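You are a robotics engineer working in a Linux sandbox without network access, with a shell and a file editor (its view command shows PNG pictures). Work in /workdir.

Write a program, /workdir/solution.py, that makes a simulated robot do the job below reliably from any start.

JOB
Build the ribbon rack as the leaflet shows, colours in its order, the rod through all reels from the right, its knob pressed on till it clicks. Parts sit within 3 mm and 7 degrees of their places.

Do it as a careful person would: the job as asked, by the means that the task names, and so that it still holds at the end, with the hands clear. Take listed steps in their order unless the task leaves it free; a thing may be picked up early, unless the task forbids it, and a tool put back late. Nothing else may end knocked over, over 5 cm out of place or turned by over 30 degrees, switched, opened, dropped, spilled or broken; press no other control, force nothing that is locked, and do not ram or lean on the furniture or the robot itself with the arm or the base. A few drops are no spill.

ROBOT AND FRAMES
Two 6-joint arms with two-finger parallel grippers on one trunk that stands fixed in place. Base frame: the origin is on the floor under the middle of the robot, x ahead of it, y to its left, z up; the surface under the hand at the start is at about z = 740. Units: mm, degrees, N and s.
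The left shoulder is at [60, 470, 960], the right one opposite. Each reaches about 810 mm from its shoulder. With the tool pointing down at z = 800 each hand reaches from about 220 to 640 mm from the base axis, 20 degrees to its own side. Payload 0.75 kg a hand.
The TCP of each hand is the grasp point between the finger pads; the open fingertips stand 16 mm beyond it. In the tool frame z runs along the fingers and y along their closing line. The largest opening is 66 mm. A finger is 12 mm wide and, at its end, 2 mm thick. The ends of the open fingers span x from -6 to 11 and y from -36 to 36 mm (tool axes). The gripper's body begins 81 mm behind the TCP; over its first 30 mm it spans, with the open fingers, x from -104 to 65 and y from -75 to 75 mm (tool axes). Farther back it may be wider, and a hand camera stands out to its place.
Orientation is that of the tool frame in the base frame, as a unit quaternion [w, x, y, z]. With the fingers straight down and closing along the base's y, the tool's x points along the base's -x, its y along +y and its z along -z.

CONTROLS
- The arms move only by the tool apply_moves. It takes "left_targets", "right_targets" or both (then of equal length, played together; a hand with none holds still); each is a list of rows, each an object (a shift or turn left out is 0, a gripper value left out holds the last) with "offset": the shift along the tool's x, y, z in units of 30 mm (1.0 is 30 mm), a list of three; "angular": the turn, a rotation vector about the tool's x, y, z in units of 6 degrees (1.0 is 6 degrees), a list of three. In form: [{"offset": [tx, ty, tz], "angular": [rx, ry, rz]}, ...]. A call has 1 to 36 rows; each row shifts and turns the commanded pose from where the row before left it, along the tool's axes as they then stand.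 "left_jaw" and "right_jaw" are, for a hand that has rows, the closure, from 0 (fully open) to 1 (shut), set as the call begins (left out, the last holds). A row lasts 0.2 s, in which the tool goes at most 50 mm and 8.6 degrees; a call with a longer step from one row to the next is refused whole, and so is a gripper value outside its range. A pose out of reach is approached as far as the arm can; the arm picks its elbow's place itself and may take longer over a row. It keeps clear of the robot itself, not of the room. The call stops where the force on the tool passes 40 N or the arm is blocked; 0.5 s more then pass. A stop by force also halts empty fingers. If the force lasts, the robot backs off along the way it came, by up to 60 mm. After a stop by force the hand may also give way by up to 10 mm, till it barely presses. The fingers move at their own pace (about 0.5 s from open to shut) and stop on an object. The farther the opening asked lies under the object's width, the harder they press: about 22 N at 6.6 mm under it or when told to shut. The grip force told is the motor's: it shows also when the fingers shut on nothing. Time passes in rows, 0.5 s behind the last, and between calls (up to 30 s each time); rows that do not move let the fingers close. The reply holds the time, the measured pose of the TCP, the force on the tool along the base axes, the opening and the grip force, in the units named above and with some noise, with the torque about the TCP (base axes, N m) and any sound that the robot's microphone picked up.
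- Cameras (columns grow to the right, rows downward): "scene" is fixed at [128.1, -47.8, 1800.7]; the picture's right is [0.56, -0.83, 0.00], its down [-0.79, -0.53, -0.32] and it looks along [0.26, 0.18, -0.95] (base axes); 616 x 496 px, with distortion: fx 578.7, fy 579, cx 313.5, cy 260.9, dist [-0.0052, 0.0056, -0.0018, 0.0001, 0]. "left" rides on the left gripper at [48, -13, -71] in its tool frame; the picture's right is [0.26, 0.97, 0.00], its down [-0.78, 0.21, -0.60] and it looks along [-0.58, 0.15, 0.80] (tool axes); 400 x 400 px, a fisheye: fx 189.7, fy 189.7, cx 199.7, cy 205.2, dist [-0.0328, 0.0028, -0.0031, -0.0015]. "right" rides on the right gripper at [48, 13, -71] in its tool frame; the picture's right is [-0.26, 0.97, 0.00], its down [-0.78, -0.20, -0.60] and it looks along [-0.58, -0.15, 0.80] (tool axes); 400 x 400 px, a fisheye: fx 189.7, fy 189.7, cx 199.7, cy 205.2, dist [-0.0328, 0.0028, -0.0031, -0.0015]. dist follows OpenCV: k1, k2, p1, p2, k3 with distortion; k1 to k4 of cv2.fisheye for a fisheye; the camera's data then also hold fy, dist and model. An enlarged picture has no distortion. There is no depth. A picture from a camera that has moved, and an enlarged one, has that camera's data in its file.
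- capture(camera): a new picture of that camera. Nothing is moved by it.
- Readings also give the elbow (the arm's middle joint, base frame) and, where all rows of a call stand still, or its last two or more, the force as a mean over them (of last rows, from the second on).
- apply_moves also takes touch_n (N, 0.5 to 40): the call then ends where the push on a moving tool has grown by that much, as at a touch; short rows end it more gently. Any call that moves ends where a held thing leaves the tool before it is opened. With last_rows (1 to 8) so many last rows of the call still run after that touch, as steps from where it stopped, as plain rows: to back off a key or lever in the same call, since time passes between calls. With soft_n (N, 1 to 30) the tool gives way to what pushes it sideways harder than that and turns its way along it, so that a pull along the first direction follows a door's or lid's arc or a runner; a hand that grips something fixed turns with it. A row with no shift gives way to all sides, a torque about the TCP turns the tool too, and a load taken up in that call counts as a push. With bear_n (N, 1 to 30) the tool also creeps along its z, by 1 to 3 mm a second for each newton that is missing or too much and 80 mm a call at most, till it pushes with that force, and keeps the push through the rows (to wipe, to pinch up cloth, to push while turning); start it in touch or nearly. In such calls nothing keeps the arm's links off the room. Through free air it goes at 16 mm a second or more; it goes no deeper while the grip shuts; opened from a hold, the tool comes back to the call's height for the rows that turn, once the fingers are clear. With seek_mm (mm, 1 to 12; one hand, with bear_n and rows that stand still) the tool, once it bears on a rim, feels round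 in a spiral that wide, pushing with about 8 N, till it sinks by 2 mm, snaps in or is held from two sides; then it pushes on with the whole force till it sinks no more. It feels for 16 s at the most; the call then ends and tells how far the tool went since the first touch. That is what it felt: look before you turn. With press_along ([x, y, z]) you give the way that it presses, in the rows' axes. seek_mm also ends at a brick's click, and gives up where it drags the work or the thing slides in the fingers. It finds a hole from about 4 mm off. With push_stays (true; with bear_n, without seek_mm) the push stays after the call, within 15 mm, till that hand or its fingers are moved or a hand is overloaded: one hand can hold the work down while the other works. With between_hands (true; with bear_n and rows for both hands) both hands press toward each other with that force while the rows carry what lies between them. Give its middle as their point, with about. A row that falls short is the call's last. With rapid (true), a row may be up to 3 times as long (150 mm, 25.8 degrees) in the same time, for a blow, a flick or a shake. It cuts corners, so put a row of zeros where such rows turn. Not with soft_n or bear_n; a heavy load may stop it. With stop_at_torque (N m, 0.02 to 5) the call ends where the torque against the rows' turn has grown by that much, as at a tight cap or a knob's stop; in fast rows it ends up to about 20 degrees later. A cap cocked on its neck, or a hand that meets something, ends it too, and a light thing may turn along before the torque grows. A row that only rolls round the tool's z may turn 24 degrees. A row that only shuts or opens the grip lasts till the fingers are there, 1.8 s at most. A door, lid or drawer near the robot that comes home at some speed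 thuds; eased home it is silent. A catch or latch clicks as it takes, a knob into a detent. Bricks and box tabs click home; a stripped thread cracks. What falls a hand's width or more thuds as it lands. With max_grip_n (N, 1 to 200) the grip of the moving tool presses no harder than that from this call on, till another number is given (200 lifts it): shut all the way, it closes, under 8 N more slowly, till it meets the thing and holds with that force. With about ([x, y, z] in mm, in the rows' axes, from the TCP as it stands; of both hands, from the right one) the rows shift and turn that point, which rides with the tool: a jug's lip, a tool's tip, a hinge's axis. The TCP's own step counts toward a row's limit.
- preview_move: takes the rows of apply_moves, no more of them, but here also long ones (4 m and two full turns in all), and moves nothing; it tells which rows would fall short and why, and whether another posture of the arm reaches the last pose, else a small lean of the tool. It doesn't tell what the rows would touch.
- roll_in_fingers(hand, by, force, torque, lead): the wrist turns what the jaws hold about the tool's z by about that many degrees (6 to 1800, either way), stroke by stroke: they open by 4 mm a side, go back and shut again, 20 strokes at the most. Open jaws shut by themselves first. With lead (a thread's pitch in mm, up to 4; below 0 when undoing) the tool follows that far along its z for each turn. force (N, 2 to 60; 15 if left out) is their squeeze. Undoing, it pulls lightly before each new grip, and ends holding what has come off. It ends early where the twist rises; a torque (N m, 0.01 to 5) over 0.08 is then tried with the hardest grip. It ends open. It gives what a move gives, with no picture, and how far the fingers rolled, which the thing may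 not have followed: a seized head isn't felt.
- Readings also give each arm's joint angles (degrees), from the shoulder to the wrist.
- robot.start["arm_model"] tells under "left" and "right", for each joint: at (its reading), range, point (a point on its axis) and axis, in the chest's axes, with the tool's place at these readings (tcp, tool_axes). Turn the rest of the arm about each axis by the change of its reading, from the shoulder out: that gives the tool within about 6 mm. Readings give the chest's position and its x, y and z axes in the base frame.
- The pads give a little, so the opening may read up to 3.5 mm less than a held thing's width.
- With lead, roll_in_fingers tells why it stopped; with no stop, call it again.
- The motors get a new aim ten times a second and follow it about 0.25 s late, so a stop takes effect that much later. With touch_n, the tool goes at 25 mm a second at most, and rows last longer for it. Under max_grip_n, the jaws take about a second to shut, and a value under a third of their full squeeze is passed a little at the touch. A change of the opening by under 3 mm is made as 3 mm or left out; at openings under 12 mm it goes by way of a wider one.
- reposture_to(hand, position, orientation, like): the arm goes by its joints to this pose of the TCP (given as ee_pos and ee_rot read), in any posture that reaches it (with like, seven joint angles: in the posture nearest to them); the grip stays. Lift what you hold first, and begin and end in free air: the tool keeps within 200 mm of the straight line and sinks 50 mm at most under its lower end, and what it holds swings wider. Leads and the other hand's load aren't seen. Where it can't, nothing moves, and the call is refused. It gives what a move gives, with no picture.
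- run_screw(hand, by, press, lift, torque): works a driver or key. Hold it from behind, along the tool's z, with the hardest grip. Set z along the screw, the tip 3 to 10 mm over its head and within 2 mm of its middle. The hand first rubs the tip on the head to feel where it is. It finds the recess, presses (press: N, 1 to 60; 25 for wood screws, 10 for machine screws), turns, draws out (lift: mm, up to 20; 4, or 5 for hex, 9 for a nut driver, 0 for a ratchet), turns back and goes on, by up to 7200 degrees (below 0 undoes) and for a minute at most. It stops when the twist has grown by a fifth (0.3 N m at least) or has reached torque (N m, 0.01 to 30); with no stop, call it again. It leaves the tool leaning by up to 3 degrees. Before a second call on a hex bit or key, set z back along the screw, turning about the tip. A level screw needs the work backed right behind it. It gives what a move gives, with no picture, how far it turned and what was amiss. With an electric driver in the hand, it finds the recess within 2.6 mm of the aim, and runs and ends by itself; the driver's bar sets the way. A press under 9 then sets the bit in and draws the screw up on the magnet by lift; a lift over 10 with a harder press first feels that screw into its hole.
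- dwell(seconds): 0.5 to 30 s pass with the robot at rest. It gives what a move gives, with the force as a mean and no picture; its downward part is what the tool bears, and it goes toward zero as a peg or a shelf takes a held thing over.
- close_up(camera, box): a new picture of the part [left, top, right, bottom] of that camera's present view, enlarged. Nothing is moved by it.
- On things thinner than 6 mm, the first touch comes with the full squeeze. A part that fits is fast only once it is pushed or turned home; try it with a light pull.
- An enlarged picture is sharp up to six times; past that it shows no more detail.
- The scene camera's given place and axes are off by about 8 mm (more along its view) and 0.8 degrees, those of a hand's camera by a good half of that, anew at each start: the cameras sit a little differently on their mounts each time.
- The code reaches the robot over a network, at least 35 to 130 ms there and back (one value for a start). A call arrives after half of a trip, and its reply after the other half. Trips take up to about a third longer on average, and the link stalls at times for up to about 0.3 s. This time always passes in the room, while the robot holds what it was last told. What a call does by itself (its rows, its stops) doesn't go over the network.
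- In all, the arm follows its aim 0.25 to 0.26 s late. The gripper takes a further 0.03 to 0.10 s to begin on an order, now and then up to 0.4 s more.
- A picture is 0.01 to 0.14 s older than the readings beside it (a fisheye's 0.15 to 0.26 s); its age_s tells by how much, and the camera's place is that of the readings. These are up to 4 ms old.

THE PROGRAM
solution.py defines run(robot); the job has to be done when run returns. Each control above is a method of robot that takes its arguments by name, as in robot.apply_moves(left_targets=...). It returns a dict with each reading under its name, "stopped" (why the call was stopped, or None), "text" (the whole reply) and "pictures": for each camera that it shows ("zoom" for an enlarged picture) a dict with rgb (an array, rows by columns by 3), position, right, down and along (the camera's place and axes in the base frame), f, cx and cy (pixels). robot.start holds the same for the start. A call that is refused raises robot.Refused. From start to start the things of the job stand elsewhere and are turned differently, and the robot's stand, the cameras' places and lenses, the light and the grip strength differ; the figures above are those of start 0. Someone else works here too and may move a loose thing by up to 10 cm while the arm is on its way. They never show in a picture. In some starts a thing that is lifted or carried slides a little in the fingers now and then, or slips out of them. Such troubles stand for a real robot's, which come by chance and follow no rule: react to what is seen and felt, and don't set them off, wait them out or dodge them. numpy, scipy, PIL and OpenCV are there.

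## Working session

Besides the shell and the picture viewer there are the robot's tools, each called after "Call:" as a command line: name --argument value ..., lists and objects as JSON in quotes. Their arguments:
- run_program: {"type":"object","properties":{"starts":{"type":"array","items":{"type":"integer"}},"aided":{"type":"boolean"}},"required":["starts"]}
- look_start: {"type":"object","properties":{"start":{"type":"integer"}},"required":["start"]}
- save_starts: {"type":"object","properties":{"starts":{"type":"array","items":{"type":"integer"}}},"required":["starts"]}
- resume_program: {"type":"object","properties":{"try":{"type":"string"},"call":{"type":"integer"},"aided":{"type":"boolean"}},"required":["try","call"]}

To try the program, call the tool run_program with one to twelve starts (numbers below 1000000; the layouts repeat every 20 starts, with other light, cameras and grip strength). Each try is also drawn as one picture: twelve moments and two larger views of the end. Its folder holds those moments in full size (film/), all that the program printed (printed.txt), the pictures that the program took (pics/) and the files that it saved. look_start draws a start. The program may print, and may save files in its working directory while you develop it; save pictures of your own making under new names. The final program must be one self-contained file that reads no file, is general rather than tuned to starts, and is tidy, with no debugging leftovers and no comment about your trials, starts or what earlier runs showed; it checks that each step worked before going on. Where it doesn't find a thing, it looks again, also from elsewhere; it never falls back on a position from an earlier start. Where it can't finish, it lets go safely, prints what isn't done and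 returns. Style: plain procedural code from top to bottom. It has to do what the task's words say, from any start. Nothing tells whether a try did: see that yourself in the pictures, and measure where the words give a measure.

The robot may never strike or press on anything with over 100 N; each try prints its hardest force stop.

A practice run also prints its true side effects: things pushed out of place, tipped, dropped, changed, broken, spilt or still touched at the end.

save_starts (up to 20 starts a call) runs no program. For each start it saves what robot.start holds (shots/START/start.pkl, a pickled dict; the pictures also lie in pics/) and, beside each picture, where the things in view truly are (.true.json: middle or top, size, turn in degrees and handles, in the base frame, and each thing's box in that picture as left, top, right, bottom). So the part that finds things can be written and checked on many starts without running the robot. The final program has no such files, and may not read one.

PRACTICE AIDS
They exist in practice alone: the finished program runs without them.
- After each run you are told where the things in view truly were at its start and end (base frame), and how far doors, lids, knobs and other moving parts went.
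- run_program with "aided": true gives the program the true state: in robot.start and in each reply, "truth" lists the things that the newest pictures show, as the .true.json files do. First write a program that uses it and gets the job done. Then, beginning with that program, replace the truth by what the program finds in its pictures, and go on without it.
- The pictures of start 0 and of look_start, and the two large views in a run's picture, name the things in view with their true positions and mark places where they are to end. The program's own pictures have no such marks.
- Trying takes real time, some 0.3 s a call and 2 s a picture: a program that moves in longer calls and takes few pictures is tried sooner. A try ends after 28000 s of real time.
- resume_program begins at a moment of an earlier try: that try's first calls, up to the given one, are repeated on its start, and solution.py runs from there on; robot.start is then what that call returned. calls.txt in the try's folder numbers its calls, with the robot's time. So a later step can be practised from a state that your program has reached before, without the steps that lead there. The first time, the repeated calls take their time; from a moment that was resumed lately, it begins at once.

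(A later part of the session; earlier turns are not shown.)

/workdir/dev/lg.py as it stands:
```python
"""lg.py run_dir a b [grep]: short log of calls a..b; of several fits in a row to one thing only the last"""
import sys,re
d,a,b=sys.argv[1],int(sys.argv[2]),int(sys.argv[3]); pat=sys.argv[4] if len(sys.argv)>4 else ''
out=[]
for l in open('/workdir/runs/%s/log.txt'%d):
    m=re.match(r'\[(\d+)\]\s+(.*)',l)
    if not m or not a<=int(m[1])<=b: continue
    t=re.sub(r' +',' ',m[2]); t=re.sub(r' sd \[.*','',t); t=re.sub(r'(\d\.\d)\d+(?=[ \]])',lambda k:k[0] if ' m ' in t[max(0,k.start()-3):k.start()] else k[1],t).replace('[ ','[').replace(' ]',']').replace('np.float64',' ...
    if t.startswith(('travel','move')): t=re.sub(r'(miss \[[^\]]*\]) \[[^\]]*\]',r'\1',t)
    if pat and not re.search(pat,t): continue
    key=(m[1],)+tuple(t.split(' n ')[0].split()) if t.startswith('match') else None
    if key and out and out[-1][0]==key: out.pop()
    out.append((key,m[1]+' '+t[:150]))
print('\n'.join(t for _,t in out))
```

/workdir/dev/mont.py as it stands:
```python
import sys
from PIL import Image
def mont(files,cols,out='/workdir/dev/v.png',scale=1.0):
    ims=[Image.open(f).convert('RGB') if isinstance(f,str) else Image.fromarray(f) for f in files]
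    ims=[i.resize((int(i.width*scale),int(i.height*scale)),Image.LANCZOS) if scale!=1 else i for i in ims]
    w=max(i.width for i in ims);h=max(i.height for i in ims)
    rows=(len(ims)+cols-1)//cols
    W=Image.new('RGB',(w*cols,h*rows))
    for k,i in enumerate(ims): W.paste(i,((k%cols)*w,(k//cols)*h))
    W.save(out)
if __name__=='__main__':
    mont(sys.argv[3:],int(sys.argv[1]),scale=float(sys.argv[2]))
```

```bash
cd /workdir/dev; R=../runs/028_start55; python3 mont.py 3 0.55 $R/ov_0174_s.jpg $R/ov_0175_s.jpg $R/ov_0177_s.jpg $R/ov_0181_l.jpg $R/ov_0185_s.jpg $R/ov_0186_s.jpg $R/ov_0188_l.jpg $R/ov_0190_l.jpg $R/ov_0193_s.jpg
```

```text
(no output)
```

View /workdir/dev/v.png

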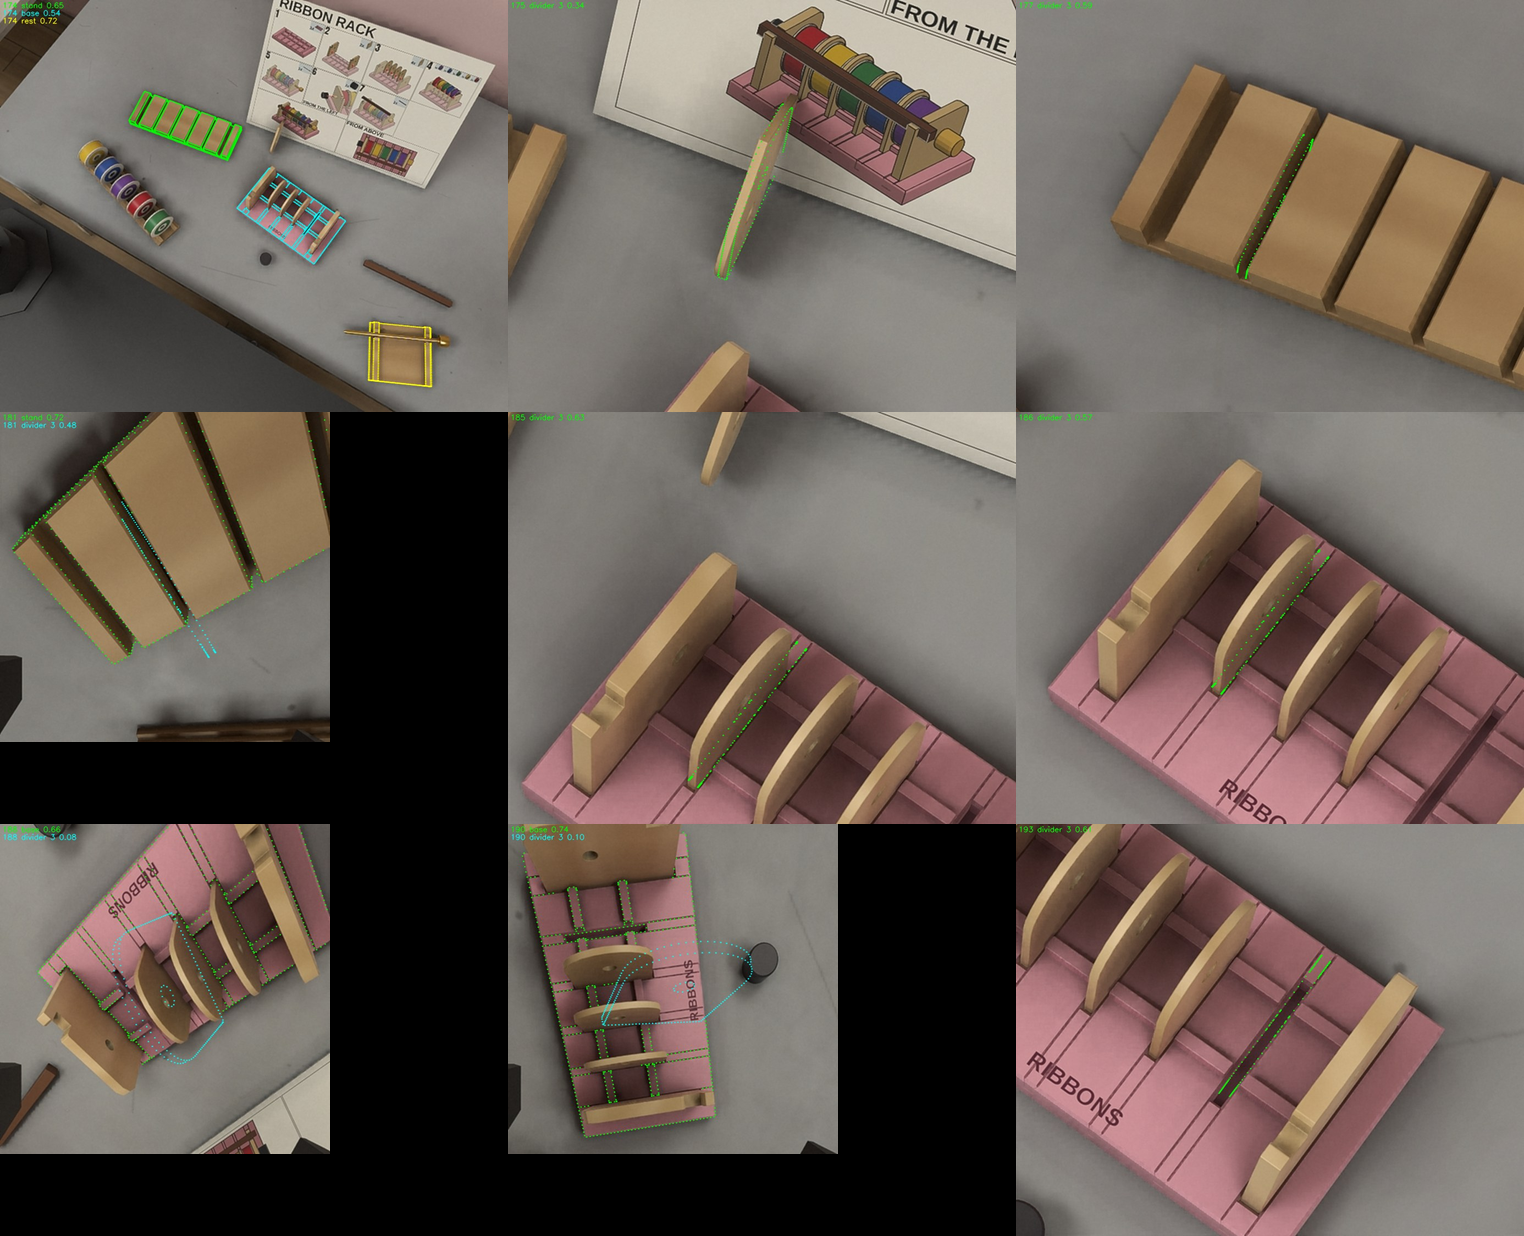

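```bash
cd /workdir/dev; python3 lg.py 028_start55 213 335 "likely 81|travel|FIND|FOUND|PRINT|divider" | cut -c1-170 | awk '!/match.*divider/ || / m 0\.[4-9]/' | head -90
```

```text
213 travel left at [389. 47.1 932.3] miss [0.3 -1.3 -0.0] room 59 w 65.9 6.0s
214 likely 81 22472 [(0.63, [210.0, -13.0, 770.0], 0), (0.62, [153.0, 102.0, 742.0], -3), (0.61, [210.0, -8.0, 770.0], 0)] 6.9s
216 match left divider 3 n 136 m 0.73 odd 1.1 chg [-4.4 0.0 -2.0 0.1 0.5 -0.1]
217 match left divider 3 n 136 m 0.73 odd 0.6 chg [0.0 -0.1 0.1 0.0 0.0 -0.0]
218 travel left at [236.4 129.5 901.] miss [2.1 -0.9 1.1] room 137 w 65.9 2.2s
220 travel left at [190.3 87.9 901.6] miss [-0.9 -0.6 0.5] room 111 w 65.9 6.5s
222 travel left at [214.6 530.1 1059.] miss [0.4 -0.1 0.9] room 76 w 65.9 4.7s
227 travel left at [359.5 81.5 931.2] miss [-0.1 -0.9 1.0] room 102 w 65.9 5.9s
228 likely 81 22472 [(0.72, [187.0, 161.0, 742.0], -85), (0.69, [196.0, 161.0, 742.0], -99), (0.69, [185.0, 89.0, 742.0], 82)] 9.0s
229 match left divider 3 n 178 m 0.53 odd 2.7 chg [1.2 5.1 -2.9 4.4 0.3 -0.2]
230 match left divider 3 n 179 m 0.51 odd 1.0 chg [0.1 0.1 0.0 -0.0 0.2 -0.0]
231 travel left at [152.9 154.4 906.9] miss [1.1 0.9 -0.0] room 81 w 65.9 4.6s
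233 travel left at [220.8 98.3 906.4] miss [0.6 0.5 0.4] room 13 w 65.9 5.8s
236 travel left at [215.1 529.5 1060.3] miss [-0.1 0.4 -0.3] room 76 w 65.9 9.7s
242 travel left at [208.6 80.8 932.2] miss [0.6 -0.1 -0.0] room 142 w 65.9 5.7s
243 likely 81 22472 [(0.38, [200.0, 265.0, 740.0], -30), (0.37, [205.0, 280.0, 740.0], -44), (0.37, [200.0, 260.0, 740.0], -30)] 2.2s
244 match left divider 3 n 87 m 0.44 odd 7.7 chg [24.8 8.7 1.2 0.5 0.1 -2.9]
247 match left divider 3 n 58 m 0.40 odd 14.7 chg [-14.2 -57.9 0.2 0.1 0.1 -29.3]
248 match left divider 3 n 73 m 0.66 odd 10.4 chg [5.2 2.4 2.8 -2.5 -0.4 16.4]
249 match left divider 3 n 75 m 0.62 odd 2.5 chg [-0.2 -0.1 0.3 -0.6 -0.4 -0.7]
250 travel left at [215.4 531.1 1059.8] miss [-0.3 -1.0 0.1] room 76 w 65.9 4.5s
251 travel right at [280.1 -202.5 916.9] miss [-0.8 -0.3 -1.6] room 130 w 65.9 3.3s
253 travel right at [340.2 -223.9 914.5] miss [-0.6 -0.8 0.7] room 91 w 65.9 5.8s
255 travel right at [215.3 -529.2 1059.6] miss [-0.2 -0.7 0.3] room 76 w 65.9 5.3s
257 travel right at [360.3 -79.4 932.7] miss [-1.0 -1.2 -0.4] room 102 w 65.9 5.0s
258 likely 81 22472 [(0.53, [187.0, 76.0, 742.0], -85), (0.52, [187.0, 71.0, 742.0], -85), (0.51, [200.0, -5.0, 770.0], 165)] 13.6s
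260 match right divider 3 n 141 m 0.72 odd 7.9 chg [0.7 7.1 2.2 19.9 0.0 0.2]
261 match right divider 3 n 141 m 0.72 odd 0.8 chg [-0.0 -0.0 0.0 -0.0 0.1 -0.0]
262 travel right at [206.7 -164.8 907.2] miss [0.0 -0.1 -0.4] room 107 w 65.9 2.7s
264 travel right at [164.4 -88.3 907.9] miss [-1.6 -0.3 -1.0] room 55 w 65.9 5.3s
266 travel right at [216.5 -529.2 1059.5] miss [-1.4 -0.8 0.4] room 76 w 65.9 4.1s
269 match right divider 3 n 41 m 0.59 odd 0.2 chg [1.1 1.0 0.0 -0.0 -0.0 4.0]
272 travel left at [358.2 300.2 931.6] miss [1.0 0.3 0.6] room 114 w 65.9 4.7s
273 likely 81 22472 [(0.62, [215.0, 85.0, 740.0], -168), (0.62, [215.0, 90.0, 740.0], -168), (0.6, [201.0, 111.0, 770.0], 14)] 4.6s
275 match left divider 3 n 131 m 0.40 odd 0.6 chg [0.5 2.3 5.2 5.2 -0.0 0.0]
276 match left divider 3 n 170 m 0.45 odd 1.8 chg [-5.0 -0.5 2.1 -4.3 -4.3 -6.8]
280 travel left at [215.6 528.7 1059.] miss [-0.5 1.3 0.9] room 76 w 65.9 4.4s
281 travel right at [210.3 -80.6 933.3] miss [-1.0 -0.0 -1.0] room 142 w 65.9 5.8s
282 likely 81 22472 [(0.32, [190.0, -275.0, 740.0], 137), (0.31, [195.0, -260.0, 740.0], -30), (0.31, [195.0, -265.0, 740.0], -30)] 4.4s
283 match right divider 3 n 118 m 0.43 odd 5.9 chg [23.4 14.5 -3.5 -7.0 -4.3 10.9]
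285 match right divider 3 n 129 m 0.50 odd 4.4 chg [-7.0 17.4 -6.7 8.3 1.5 -0.2]
286 match right divider 3 n 130 m 0.51 odd 6.1 chg [-11.1 -2.7 -6.3 -0.1 0.0 0.2]
287 travel right at [325.1 -247. 906.8] miss [-1.3 -0.9 -0.2] room 39 w 65.9 2.6s
289 travel right at [261.8 -248.1 907.5] miss [-2.0 0.2 -0.8] room 97 w 65.9 4.2s
291 travel right at [216.1 -528.8 1059.] miss [-1.1 -1.2 1.] room 76 w 65.9 3.1s
295 travel left at [209.2 301.5 931.3] miss [0.0 -0.8 0.8] room 86 w 65.9 4.7s
296 likely 81 22472 [(0.4, [200.0, 500.0, 740.0], 41), (0.39, [200.0, 505.0, 740.0], 41), (0.38, [200.0, 475.0, 740.0], -30)] 4.1s
297 match left divider 3 n 115 m 0.41 odd 14.3 chg [11.8 6.0 1.6 0.6 0.1 20.3]
299 match left divider 3 n 176 m 0.68 odd 8.4 chg [12.8 -13.8 3.8 -2.2 -9.5 -13.9]
300 match left divider 3 n 175 m 0.66 odd 0.0 chg [-0.0 0.1 -0.0 0.0 -0.0 -0.0]
301 travel left at [198.3 345.6 957.] miss [-0.1 1.9 0.1] room 95 w 65.9 5.7s
304 travel left at [243.9 405.7 923.5] miss [0.8 0.6 0.7] room 66 w 65.9 8.5s
306 travel left at [215.4 530.1 1058.7] miss [-0.3 -0.1 1.2] room 76 w 65.9 4.6s
310 travel right at [360.2 -300.2 932.4] miss [-0.9 -0.3 -0.2] room 114 w 65.9 4.6s
311 likely 81 22472 [(0.63, [215.0, -75.0, 740.0], -30), (0.63, [200.0, -100.0, 770.0], 165), (0.62, [195.0, -95.0, 770.0], 165)] 9.8s
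312 match right divider 3 n 177 m 0.42 odd 4.9 chg [-2.9 0.1 -7.1 -0.0 14.4 -0.2]
314 match right divider 3 n 169 m 0.44 odd 2.6 chg [-4.8 0.0 -4.4 -0.0 -0.7 0.3]
315 match right divider 3 n 42 m 0.61 odd 15.5 chg [-17.9 26.2 -8.7 -0.4 -0.4 -29.3]
316 match right divider 3 n 48 m 0.53 odd 0.5 chg [-0.4 -0.2 -0.1 -0.3 0.2 -0.4]
317 travel right at [215.8 -529.1 1059.8] miss [-0.7 -0.9 0.1] room 76 w 65.9 5.6s
318 travel left at [441.9 38.7 921.7] miss [1.6 -0.0 1.4] room 71 w 65.9 5.1s
320 travel left at [467.5 69.3 911.4] miss [2.6 1.0 1.4] room 48 w 65.9 4.8s
322 travel left at [215.8 530.7 1059.1] miss [-0.6 -0.7 0.9] room 76 w 65.9 5.2s
325 travel right at [209.8 -300. 932.4] miss [-0.5 -0.5 -0.1] room 86 w 65.9 5.9s
326 likely 81 22472 [(0.26, [209.0, -431.0, 742.0], -113), (0.25, [206.0, -429.0, 742.0], -99), (0.25, [209.0, -406.0, 742.0], -113)] 4.2s
327 match right divider 3 n 182 m 0.63 odd 5.7 chg [-13.9 -3.9 -5.5 -1.4 -5.1 18.2]
328 match right divider 3 n 183 m 0.63 odd 0.0 chg [-0.2 -0.3 -0.8 -0.0 0.0 0.0]
329 travel right at [194.9 -553.3 913.7] miss [-1.5 -0.5 0.6] room 8 w 65.9 5.3s
330 match right divider 3 n 181 m 0.63 odd 18.8 chg [0.8 0.1 -0.6 0.4 -1.6 -0.0]
331 travel right at [232.2 -409.6 929.5] miss [-0.6 -1.4 -0.3] room 103 w 65.9 6.6s
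332 match right divider 3 n 181 m 0.59 odd 84.2 chg [1.5 2.9 -2.1 1.1 -2.9 0.0]
332 FOUND divider 3 [168.3 -454.5 737.6] yaw -0.8 up [-0.1 0.0 0.9]
333 TRUE divider 3 (([-283.9, -483.4, -11.6]), [459.0, 26.0, 785.0], -97.0, 0)
333 STEP setting in the divider 3
334 travel right at [215.5 -524.5 1059.4] miss [-0.6 -5.3 0.6] room 76 w 65.9 3.2s
334 PRINT Trouble while setting in the divider 3: the divider 3 is not where it was
```

```bash
cd /workdir/dev; R=../runs/028_start55; python3 mont.py 3 0.8 $R/ov_0214_l.jpg $R/ov_0228_l.jpg $R/ov_0273_l.jpg $R/ov_0216_l.jpg $R/ov_0229_l.jpg $R/ov_0330_r.jpg; grep -n "WORKTOP" src/parts.py src/geo.py src/shape.py src/fit.py; cat t_ref.py
```

```text
src/parts.py:7:WORKTOP = np.array([(x, y, TABLE) for x in range(190, 720, 5) for y in range(-480, 580, 5)])
src/parts.py:8:WORKTOP_CELLS = (106, 212)
"""t_ref.py run:call:wfile ... : wide stage of the re-finder on recorded pictures"""
from lib import *
import os,re,time,cv2
from PIL import Image
from mont import mont
g=lib(*'geo shape parts fit belief room move grip find'.split()); globals().update(g)
def pic(d,calls,n):
    P=sorted(int(f.split('_')[0]) for f in os.listdir(d+'/pics') if f.endswith('zoom.png'))
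    p=dict(calls[n][2]['pictures']['zoom']); p['rgb']=np.array(Image.open(d+'/pics/%03d_zoom.png'%P[sum(c[0]=='close_up' for c in calls[:n])]).convert('RGB')); return p
def old_survey(d,calls):
    ws=sorted(int(f[2:-4]) for f in os.listdir(d) if f.startswith('w_')); n=[k for k in ws if k>10][0]
    w0=pickle.load(open(d+'/w_%d.pkl'%n,'rb'))
    k=max(i for i in range(n) if calls[i][0]=='close_up')
    return prepare(pic(d,calls,k)),{m:where(w0,m) for m in w0['things']}
if __name__=='__main__':
  ims=[]
  for case in sys.argv[1:]:
    run,n=case.split(':'); n=int(n); d='/workdir/runs/'+(run if '_' in run else '026_start'+run)
    calls=[c for c in pickle.load(open(d+'/calls.pkl','rb'))['calls'] if not isinstance(c[2],str)]
    log=open(d+'/log.txt').read(); name=re.search(r'\[%d\] FIND (.*)'%n,log)[1]
    w=pickle.load(open(d+'/w_%d.pkl'%max(k for k in (int(f[2:-4]) for f in os.listdir(d) if f.startswith('w_')) if k<=n),'rb'))
    k=next(i for i in range(n,len(calls)) if calls[i][0]=='close_up')
    take_reply(w,next(c[2] for c in calls[k::-1] if c[0] not in('close_up','capture')))
    if 'overview' not in w: w['overview'],w['surveyed']=old_survey(d,calls)
    tr=re.search(r'\[(\d+)\]\s+TRUE %s (.*)'%name,log[log.index('[%d] FIND'%n):]); truth=np.array(eval(re.search(r'\), (\[.*?\])',tr[2])[1])) if tr else np.zeros(3)
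    hints=[where(w,name),w['surveyed'][name],where(w,'base')@SEAT[name]]; forget(w,name)
    view=prepare(pic(d,calls,k)); t=time.time()
    for o in ('stand','base','rest'): observe(w,'scene',view,o,.45)
    clues=clues_to(w,'scene',view,name,w['colour'].get(name) or COLOURS_OF.get(kind_of(name),['wood'])); im=view['rgb'].copy(); line='%s %s true %s:'%(case,name,truth)
    for j,tries in zip(range(5),guesses(clues,relief(w),name,shape_of(name),hints)):
        T=tries[0][0]; c=apply(T,body_of(name)['centre']); line+=' %.2f/%d(%.0f)'%(rating(clues,shape_of(name),T,np.zeros((1,3)))[0],len(tries),np.linalg.norm(c-truth))
        for u in project(view,apply(clues['back']@T,outline(shape_of(name),inv(clues['back']@T)[:3,3])[0][::2])): cv2.circle(im,(int(u[0]),int(u[1])),0,[(0,255,0),(255,255,0),(255,0,0),(255,0,255),(0,0,255)][j],-1)
    print(line,'%.0fs'%(time.time()-t),flush=True)
    ims+=[im,np.dstack([(255*clues['filling']).astype(np.uint8),(255*clues['edges'].max(0)).astype(np.uint8),0*im[...,0]])]
  mont(ims,4,'v.png')
```

View /workdir/dev/v.png

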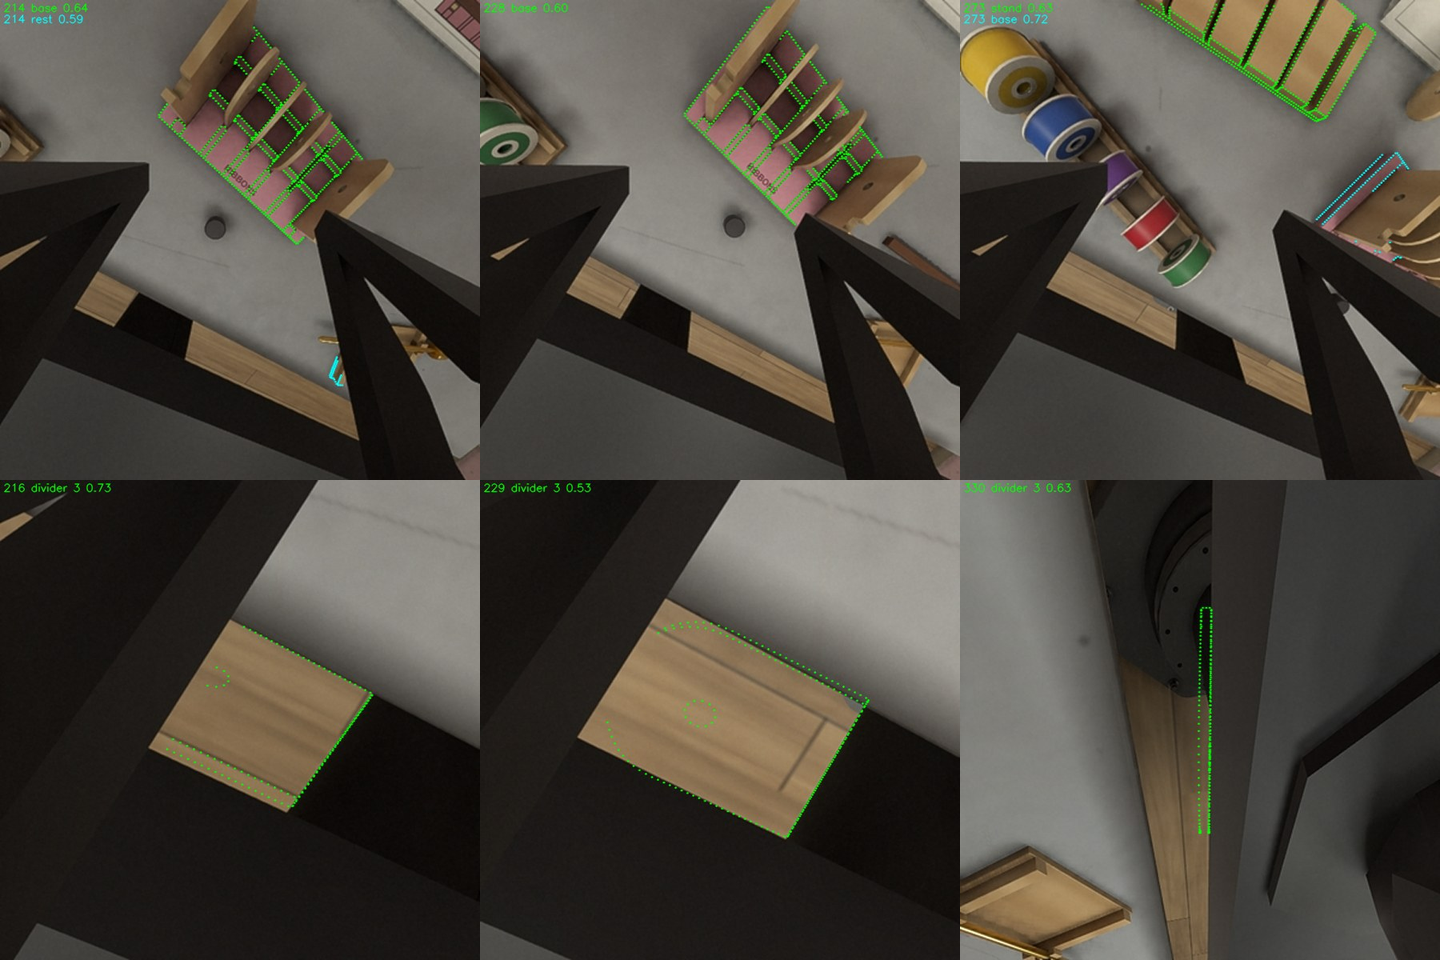

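```bash
cd /workdir/dev; cat t_71.py; python3 t_71.py; cat smoke.py; grep -n "fitting_grips" -r src *.py; cat src/parts.py | sed -n 1,110p
```

```text
from lib import *
g=lib(*'geo shape parts fit belief room move grip find handle site steps'.split()); globals().update(g)
w=pickle.load(open('../runs/028_start71/w_108.pkl','rb'))
print(np.degrees(w['value']['left joints']))
seat=SEAT['end 1']; half=46
def leaning(back, depth, degrees=4):
    return seat @ shift(0, back - half, BASE_TOP - SLOT_FLOOR - depth) @ turn(EX, degrees) @ shift(y=half)
B=where(w,'base')
for name,gs in (('held',[inv(w['value']['end 1'])]),('grips',GRIPS['end'])):
  for grip in gs:
    for T in (leaning(3,-30),leaning(3,0),leaning(0,11.5,0)):
        U=B@T@grip; q,left=joints_for('left',U)
        print(name,np.degrees(q).round(1),'left %.1f room %.1f leeway %.1f'%(left,room_at('left',U),leeway('left',U)),'read',np.degrees(reading_for(w,'left',U)).round(1))
    print()
import pickle
s=pickle.load(open('../runs/028_start71/calls.pkl','rb'))['start']
print([j['range'] for j in s['arm_model']['left']['joints']] if 'joints' in s['arm_model']['left'] else s['arm_model']['left'])
[ 0.3   0.35 -0.41 -0.46  0.24  2.73]
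held [-78.6  64.4  30.3  40.   62.  -65.8] left 8.4 room 5.4 leeway 5.4 read [-78.8  64.1  30.5  40.1  61.8 -68.4]
held [-78.6  66.3  32.3  41.4  59.1 -68.7] left 10.2 room 2.0 leeway 2.0 read [-78.8  66.   32.5  41.6  58.9 -71.3]
held [-77.6  71.9  22.1  35.3  63.8 -62.5] left 2.7 room -14.6 leeway -14.6 read [-77.8  71.6  22.1  35.5  63.7 -65.1]

grips [-74.4  70.8  11.2  19.8  81.  -50. ] left -30.4 room -33.4 leeway -33.4 read [-74.6  70.4  11.7  20.   80.8 -52.8]
grips [-74.4  73.5  11.2  19.9  78.5 -50.9] left -27.0 room -30.0 leeway -30.0 read [-74.6  73.1  11.7  20.2  78.3 -53.7]
grips [-73.3  74.4  11.2  16.6  79.9 -49.6] left -36.2 room -39.2 leeway -39.2 read [-73.6  74.   11.7  16.8  79.7 -52.4]

grips [-75.8  71.6  11.2  25.   77.  -52.5] left -16.8 room -19.8 leeway -19.8 read [-76.   71.2  11.7  25.3  76.8 -55.3]
grips [-75.8  74.4  11.2  25.3  74.5 -53.7] left -13.8 room -22.1 leeway -22.1 read [-76.   73.9  11.7  25.6  74.3 -56.5]
grips [-74.7  75.1  11.2  21.8  75.8 -52.2] left -22.5 room -25.5 leeway -25.5 read [-74.9  74.7  11.7  22.   75.7 -55. ]

grips [-77.1  72.6  11.2  30.6  73.2 -55.5] left -4.1 room -16.9 leeway -16.9 read [-77.3  72.2  11.7  30.9  73.  -58.3]
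grips [-77.1  75.5  11.2  31.1  70.8 -57. ] left -1.7 room -25.4 leeway -25.4 read [-77.3  75.   11.7  31.3  70.6 -59.8]
grips [-76.1  76.1  11.2  27.3  72.  -55.3] left -9.8 room -27.2 leeway -27.2 read [-76.3  75.6  11.7  27.6  71.8 -58. ]

grips [-73.   70.3  11.2  14.8  85.1 -47.9] left -44.8 room -47.8 leeway -47.8 read [-73.2  69.9  11.7  15.1  84.9 -50.8]
grips [-73.   72.9  11.2  14.9  82.5 -48.6] left -41.1 room -44.1 leeway -44.1 read [-73.2  72.5  11.7  15.2  82.3 -51.4]
grips [-72.   73.9  11.2  11.7  84.  -47.5] left -50.7 room -53.7 leeway -53.7 read [-72.2  73.5  11.7  12.   83.8 -50.3]

grips [-78.4  65.1  29.   39.1  62.5 -65.1] left 7.3 room 4.3 leeway 4.3 read [-78.6  64.8  29.2  39.3  62.4 -67.7]
grips [-78.4  66.9  31.1  40.5  59.5 -68. ] left 9.1 room 0.2 leeway 0.2 read [-78.6  66.6  31.3  40.7  59.4 -70.6]
grips [-77.4  73.2  19.5  34.4  64.9 -61.5] left 1.6 room -18.5 leeway -18.5 read [-77.6  73.   19.4  34.5  64.9 -64. ]

grips [-79.6  61.8  38.7  48.6  56.7 -74.5] left 17.3 room 14.3 leeway 14.3 read [-79.8  61.3  39.   48.8  56.5 -77.2]
grips [-79.6  64.3  39.5  50.3  54.5 -77.6] left 18.3 room 8.1 leeway -2.1 read [-79.8  63.9  39.8  50.5  54.3 -80.2]
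grips [-78.7  67.6  33.6  44.1  56.7 -71.9] left 11.5 room -1.7 leeway -1.7 read [-78.9  67.2  33.9  44.3  56.5 -74.5]

grips [-80.5  60.6  43.9  57.   54.  -82.5] left 24.4 room 19.3 leeway 19.3 read [-80.8  60.1  44.3  57.2  53.7 -85.1]
grips [-80.5  63.4  44.1  58.9  52.4 -85.7] left 24.7 room 10.7 leeway -6.0 read [-80.8  63.   44.5  59.1  52.1 -88.4]
grips [-79.6  65.9  39.7  52.6  53.3 -80.1] left 18.5 room 3.3 leeway 1.7 read [-79.9  65.4  40.1  52.8  53.  -82.7]

{'at': [54.91, 30.15, 0.0, 59.69, 0.09, 91.17, 54.55], 'range': [[-175.0, 175.0], [-104.0, 70.0], [0.0, 0.0], [2.0, 178.0], [-175.0, 175.0], [-105.0, 126.0], [-175.0, 175.0]], 'point': [[60.0, 470.0, -48.1], [60.0, 470.0, 0.0], [60.0, 470.0, 0.0], [176.2, 304.6, 229.5], [291.2, 140.9, 230.0], [348.7, 59.1, 230.3], [347.5, 60.5, 125.6]], 'axis': [[0.0, 0.0, -1.0], [0.8182, 0.5749, 0.0], [0.0, 0.0, 0.0], [0.8182, 0.5749, 0.0], [-0.5749, 0.8182, -0.0027], [0.8182, 0.5749, -0.0015], [0.0114, -0.0136, 0.9998]], 'slides': [False, False, False, False, False, False, False], 'tcp': [346.5, 61.8, 30.6], 'tool_axes': [[-0.9999, 0.0055, 0.0107], [0.0056, 0.9999, 0.0135], [-0.0106, 0.0136, -0.9999]]}
import pickle,runpy,os
os.makedirs('/tmp/sm',exist_ok=True); os.chdir('/tmp/sm')
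class R:
    class Refused(Exception): pass
    start=pickle.load(open('/workdir/shots/0/start.pkl','rb'))
    def reposture_to(s,**k): return s.start
    def apply_moves(s,**k): return s.start
    def close_up(s,**k): print('smoke ok',flush=True); os._exit(0)
runpy.run_path('/workdir/solution.py')['run'](R())
src/handle.py:15:def fitting_grips(name):
src/handle.py:127:    fitter, grips = fitting_grips(name)
src/steps.py:13:    hand, grips = fitting_grips(name)
t_drag.py:10:    t=time.time(); fitter,grips=fitting_grips(name)
t_drag2.py:9:    fitter,grips=fitting_grips(name)
t_plan.py:16:        hand,grips=fitting_grips(name); t=time.time()
t_plan.py:23:            lay(w,name,lie,x,y,yaw); hand,grips=fitting_grips(name); out=[]; t=time.time()
t_ref2.py:25:    print('  fit',max(easiest('left',name,T,gr,around)[0] for gr in fitting_grips(name)[1]),'any',sorted([round(easiest(h,name,T,gr,around)[0]) for gr in any_grips(kind_of(name)) for h in SIDE])[::-1][:5],flush=True)


# The rack's frame: origin under the middle of the base, x to the right, y to the back, z up.
# Every part has the same axes as it has in the finished rack.

TABLE = 740.0
WORKTOP = np.array([(x, y, TABLE) for x in range(190, 720, 5) for y in range(-480, 580, 5)])
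WORKTOP_CELLS = (106, 212)
BASE_TOP = 18.0
SLOT_FLOOR = 8.0
END_X = (-80.0, 80.0)
DIVIDER_X = (-46.5, -15.5, 15.5, 46.5)
BAY_X = (-62.0, -31.0, 0.0, 31.0, 62.0)
ROD_Y = 10.0
HOLE_Z = 44.5
REEL_Z = 48.8
NOTCH_Y = -32.0
NOTCH_Z = 64.0
ROD_LENGTH = 184.0
REELS = ["reel %d" % k for k in range(5)]
PINCH = np.array([3.2, 0.0, 11.0])
ROD_Z = SLOT_FLOOR + HOLE_Z
SEAT = {"end 0": shift(END_X[0], 0, SLOT_FLOOR), "end 1": shift(END_X[1], 0, SLOT_FLOOR),
        **{"divider %d" % k: shift(x, ROD_Y, SLOT_FLOOR) for k, x in enumerate(DIVIDER_X)},
        **{name: shift(x, ROD_Y, REEL_Z) for name, x in zip(REELS, BAY_X)},
        "rod": shift(84.5, ROD_Y, ROD_Z), "knob": shift(-95, ROD_Y, ROD_Z),
        "bar": shift(0, NOTCH_Y, SLOT_FLOOR + NOTCH_Z + 6)}


def base_shape():
    shape = new_shape()
    slots = sorted([(x, 4.87, -46.8, 46.8) for x in END_X] + [(x, 2.3, -20.9, 40.9) for x in DIVIDER_X])
    add_solid(shape, box_corners((-99.6, 99.6), (-57.6, 57.6), (0, SLOT_FLOOR)))
    add_line(shape, level_frame((-100, 100), (-58, 58), BASE_TOP - 1), True)
    add_line(shape, level_frame((-99.6, 99.6), (-57.6, 57.6), 0), True)
    walls = [-100] + [x + k * half for x, half, _, _ in slots for k in (-1, 1)] + [100]
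    for xs in zip(walls[::2], walls[1::2]):
        add_solid(shape, box_corners(xs, (-58, 58), (0, BASE_TOP - 1)))
    for x, half, front, back in slots:
        add_line(shape, level_frame((x - half, x + half), (front, back), BASE_TOP - 1), True)
        for ys in ((-58, front), (back, 58)):
            add_solid(shape, box_corners((x - half - 1, x + half + 1), ys, (0, BASE_TOP - 1)))
            for side in (x - half - 0.6, x + half + 0.6):
                add_line(shape, [[side, ys[0] + 1, BASE_TOP], [side, ys[1] - 1, BASE_TOP]], sort=GROOVE)
    for x in BAY_X:
        for y in (ROD_Y - 18, ROD_Y + 18):
            add_box(shape, (x - 12.2, x + 12.2), (y - 3, y + 3), (BASE_TOP - 1, 23.5))
    return shape


def plate_shape(half, profile, pieces, hole_y):
    shape = new_shape()
    for x in (-half, half):
        add_line(shape, [(x, y, z) for y, z in profile], True, 2.0)
        add_ring(shape, x, hole_y, HOLE_Z, 4.85, 12)
    for piece in pieces:
        add_solid(shape, [(x, y, z) for x in (-half, half) for y, z in piece])
    for y, z in profile:
        if z == 0 or len(pieces) > 1:
            add_line(shape, [(-half, y, z), (half, y, z)], step=1.3)
    return shape


def end_shape():
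    back = [(46, 0), (46, 62), (41, 72), (32, 76), (-23.5, 76), (-25.5, 74)]
    notch = [(-25.5, NOTCH_Z), (-38.5, NOTCH_Z)]
    horn = [(-38.5, 74), (-40.5, 76), (-46, 76), (-46, 0)]
    pieces = [back + [(-25.5, 0)], notch + [(-46, 0), (46, 0)], horn + [(-38.5, 0)]]
    return plate_shape(4.5, back + notch + horn, pieces, ROD_Y)


def divider_shape():
    profile = [(-30, 0), (30, 0)] + [(30 * np.cos(a), 49.4 + 23.7 * np.sin(a)) for a in np.linspace(0, np.pi, 17)]
    return plate_shape(2.0, profile, [profile], 0.0)


def reel_shape():
    shape = new_shape()
    add_round(shape, -10.3, 10.3, 27.5)
    for k in (-1, 1):
        add_round(shape, 11.15 * k - 0.85, 11.15 * k + 0.85, 29)
        for x, radius, n in ((12, 29, 64), (10.3, 29, 64), (10.2, 27.6, 48), (12, 20.9, 40), (12, 11, 24), (12, 6.35, 12)):
            add_ring(shape, k * x, 0, 0, radius, n)
    return shape


def rod_shape():
    """The origin is where the shaft meets the head; the tip points along -x."""
    shape = new_shape()
    add_round(shape, 6 - ROD_LENGTH, 0, 4)
    add_round(shape, -ROD_LENGTH, 6 - ROD_LENGTH, 1.6, 4)
    add_round(shape, 0.3, 17.6, 12)
    for x, radius, n in ((-ROD_LENGTH, 1.6, 8), (0.3, 11.7, 32), (17.6, 11.7, 32)):
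        add_ring(shape, x, 0, 0, radius, n)
    return shape


def knob_shape():
    """The hole opens along +x."""
    shape = new_shape()
    add_round(shape, -8.8, 9.5, 12)
    add_round(shape, -10, -8.8, 10.8, 12)
    for x, radius in ((-10, 10.8), (-8.8, 12), (9.5, 12)):
        add_ring(shape, x, 0, 0, radius, 40)
    add_ring(shape, 9.5, 0, 0, 4.5, 16)
    return shape


def bar_shape():
    shape = new_shape()
```

```bash
cd /workdir/dev; cp -r src src_028b 2>/dev/null; for d in ../runs/02[5-8]_*; do if grep -q "rack is built" $d/printed.txt 2>/dev/null; then echo -n "$(basename $d) "; grep -h worst $d/printed.txt | cut -c1-140; grep -h CENTRED $d/log.txt | tail -1 | sed 's/[a-z{}]//g; s/[0-9]*'"'"'://g; s/'"'"'//g' | cut -c1-150; fi; done
```

```text
026_start26 worst bar [2.4 0.5 0. ] x: 0.7 -0.4 0.7 0.5 0.5 -0.7 1.6 -0.5 -0.7 -0.7 -0.9 0.1 -0.3 2.4
[397]   CENTRED   0.7,   1.1,   0.0,   -0.2,   -0.1,   -0.1,   1.8,   -0.4,   -0.2,   -0.1,   0.1,  -1.9,  -1.6
026_start37 worst reel 0 [ 1.9 -0.2  0.2] x: -0.3 0.3 0.5 -0.4 -0.3 -0.2 1.9 0.1 0.1 -0.7 -0.7 -0.2 -0.9 1.8
[399]   CENTRED   1.2,   1.8,   0.1,   0.2,   -0.0,   0.0,   2.3,   0.2,   0.7,   0.2,   -0.5,  -1.7,  -1.4
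026_start38 worst reel 0 [1.6 0.7 0.2] x: -0.1 -0.1 0.2 0.6 0.0 -0.5 1.6 0.0 -0.6 -0.3 -0.9 0.1 -0.7 1.1
[534]   CENTRED   0.6,   0.4,   0.0,   0.2,   0.1,   0.1,   2.1,   -1.1,   0.1,   -0.2,   -0.7,  -2.4,  -2.1
027_start40 worst bar [ 2.4 -1.2  0. ] x: 0.6 -0.4 0.7 0.3 0.8 0.4 2.2 0.7 1.2 -0.4 -0.8 -0.1 -0.2 2.4
[516]   CENTRED   0.3,   1.5,   0.1,   0.1,   0.1,   0.1,   1.8,   0.3,   0.6,   -0.2,   -1.2,  -2.2,  -2.1
027_start41 worst reel 4 [-1.7 -0.3  0.2] x: -0.0 -0.2 0.3 0.1 -0.3 0.5 1.5 0.1 -0.1 -0.3 -1.7 -0.2 -0.2 0.6
[356]   CENTRED   0.9,   2.0,   0.0,   0.2,   0.2,   0.2,   2.5,   -0.1,   -0.0,   -0.4,   -1.0,  -2.9,  -2.7
027_start42 worst knob [ 0.2  2.3 -0.5] x: 0.6 0.1 0.7 1.1 1.1 0.5 0.5 0.8 0.1 0.2 -0.5 0.7 0.2 0.9
[485]   CENTRED   0.5,   0.4,   0.0,   0.1,   0.1,   0.2,   1.2,   -0.2,   -0.6,   -0.3,   -1.2,  -2.0,  -1.9
027_start44 worst reel 0 [1.2 0.6 0.2] x: 0.8 -0.6 0.0 -0.5 0.0 -0.4 1.2 -0.2 -0.8 -1.2 -0.8 0.1 -0.0 0.6
[523]   CENTRED   0.5,   0.4,   -0.1,   0.1,   0.2,   -0.1,   0.9,   0.1,   -0.2,   -0.5,   -0.9,  0.6,  0.7
027_start45 worst bar [2.2 0.5 0. ] x: 0.4 -0.4 0.2 0.3 0.3 0.4 1.4 0.5 -0.7 0.4 -0.8 -1.0 -1.4 2.2
[497]   CENTRED   0.4,   0.6,   0.0,   0.0,   0.2,   0.0,   1.5,   0.8,   -0.8,   -0.3,   -1.3,  -2.7,  -2.7
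027_start49 worst reel 0 [ 1.9 -0.3  0.2] x: 0.7 0.3 0.7 0.7 0.5 0.3 1.9 0.7 0.5 -0.7 -0.6 0.4 0.2 0.7
[685]   CENTRED   0.2,   0.5,   0.0,   -0.3,   -0.1,   -0.0,   2.3,   0.7,   0.1,   -0.6,   -1.0,  -2.1,  -2.0
027_start53 worst reel 0 [2.  0.  0.2] x: 2.0 0.0 0.5 0.5 0.5 0.5 2.0 0.0 -1.0 -1.0 -1.0 -0.3 -0.7 1.0
[496]   CENTRED   0.9,   0.9,   -0.1,   0.0,   -0.1,   0.1,   2.1,   -0.4,   -0.7,   -0.5,   -1.1,  -0.9,  -0.9
027_start56 worst reel 0 [ 1.8 -1.2  0.2] x: -0.4 -0.6 0.3 -0.6 -0.4 -0.3 1.8 -1.1 -0.9 -0.8 -0.7 -0.3 -0.2 0.5
[458]   CENTRED   0.5,   0.5,   -0.0,   -0.1,   0.1,   0.0,   2.0,   -0.3,   -0.4,   -0.5,   -0.6,  -2.3,  -2.2
027_start58 worst reel 3 [-1.5  0.6  0.2] x: 0.9 0.1 -0.1 -0.0 0.0 0.1 1.3 -0.6 -1.5 -1.5 -1.4 0.2 -0.4 -0.3
[374]   CENTRED   0.4,   0.8,   0.0,   0.2,   0.2,   -0.0,   1.8,   -0.4,   -0.9,   -0.4,   -0.5,  -1.5,  -1.4
028_start43 worst bar [-0.4 -1.4  0. ] x: -0.8 -0.1 -0.3 -0.0 0.2 -0.4 1.1 -0.7 -0.3 -1.0 0.4 -0.6 -0.2 -0.4
[965]   CENTRED   0.9,   0.9,   -0.0,   0.2,   0.2,   0.2,   2.1,   -1.3,   -0.4,   -0.4,   -0.5,  -2.4,  -2.3
028_start46 worst reel 0 [2.  0.8 0.2] x: 0.9 -0.2 1.1 -0.1 -0.3 0.3 2.0 0.9 -0.3 -0.5 -1.7 -0.6 -0.6 0.2
[718]   CENTRED   0.6,   0.4,   -0.0,   0.2,   0.2,   0.1,   2.5,   0.6,   -0.3,   -0.3,   -1.1,  -2.7,  -2.6
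028_start47 worst knob [ 2.3 -1.  -0.5] x: 0.8 0.1 0.0 -0.4 0.0 0.4 1.4 -1.1 -1.7 -1.3 -0.8 2.1 2.3 0.5
[530]   CENTRED   0.3,   0.8,   -0.2,   0.0,   0.1,   0.1,   1.6,   -1.3,   -1.3,   -1.1,   -0.6,  -3.4,  -2.9
028_start48 worst reel 0 [ 2.1 -0.2  0.2] x: 1.2 0.8 0.7 1.0 0.2 0.6 2.1 1.3 0.6 -0.1 0.1 1.3 1.1 0.5
[462]   CENTRED   1.0,   2.4,   0.0,   -0.1,   -0.1,   0.3,   2.6,   -0.3,   0.1,   0.4,   -0.1,  -1.6,  -1.2
028_start49 worst reel 0 [ 2.  -0.2  0.2] x: -0.1 -0.9 0.1 0.1 0.4 -0.2 2.0 -0.9 -0.6 -0.2 -1.2 0.1 -0.2 0.9
[602]   CENTRED   1.0,   1.0,   0.1,   0.0,   -0.0,   -0.0,   2.0,   -0.3,   -0.3,   0.0,   0.0,  -1.5,  -1.3
028_start50 worst reel 0 [1.8 1.8 0.2] x: 0.9 -0.7 -0.1 -0.1 -0.3 -0.5 1.8 -0.3 -0.5 -0.7 -1.9 -0.6 -0.8 0.4
[353]   CENTRED   0.8,   1.0,   0.1,   0.2,   0.3,   0.0,   2.6,   0.1,   -0.5,   -0.6,   -1.1,  -1.8,  -1.7
028_start54 worst reel 0 [ 2.  -0.2  0.2] x: -0.1 0.1 1.0 0.1 0.1 0.5 2.0 0.1 0.1 0.2 -0.7 0.7 -0.2 -0.1
[376]   CENTRED   0.5,   0.9,   -0.2,   0.2,   0.1,   0.1,   2.4,   0.6,   -0.1,   -0.3,   -1.1,  -1.6,  -1.6
```

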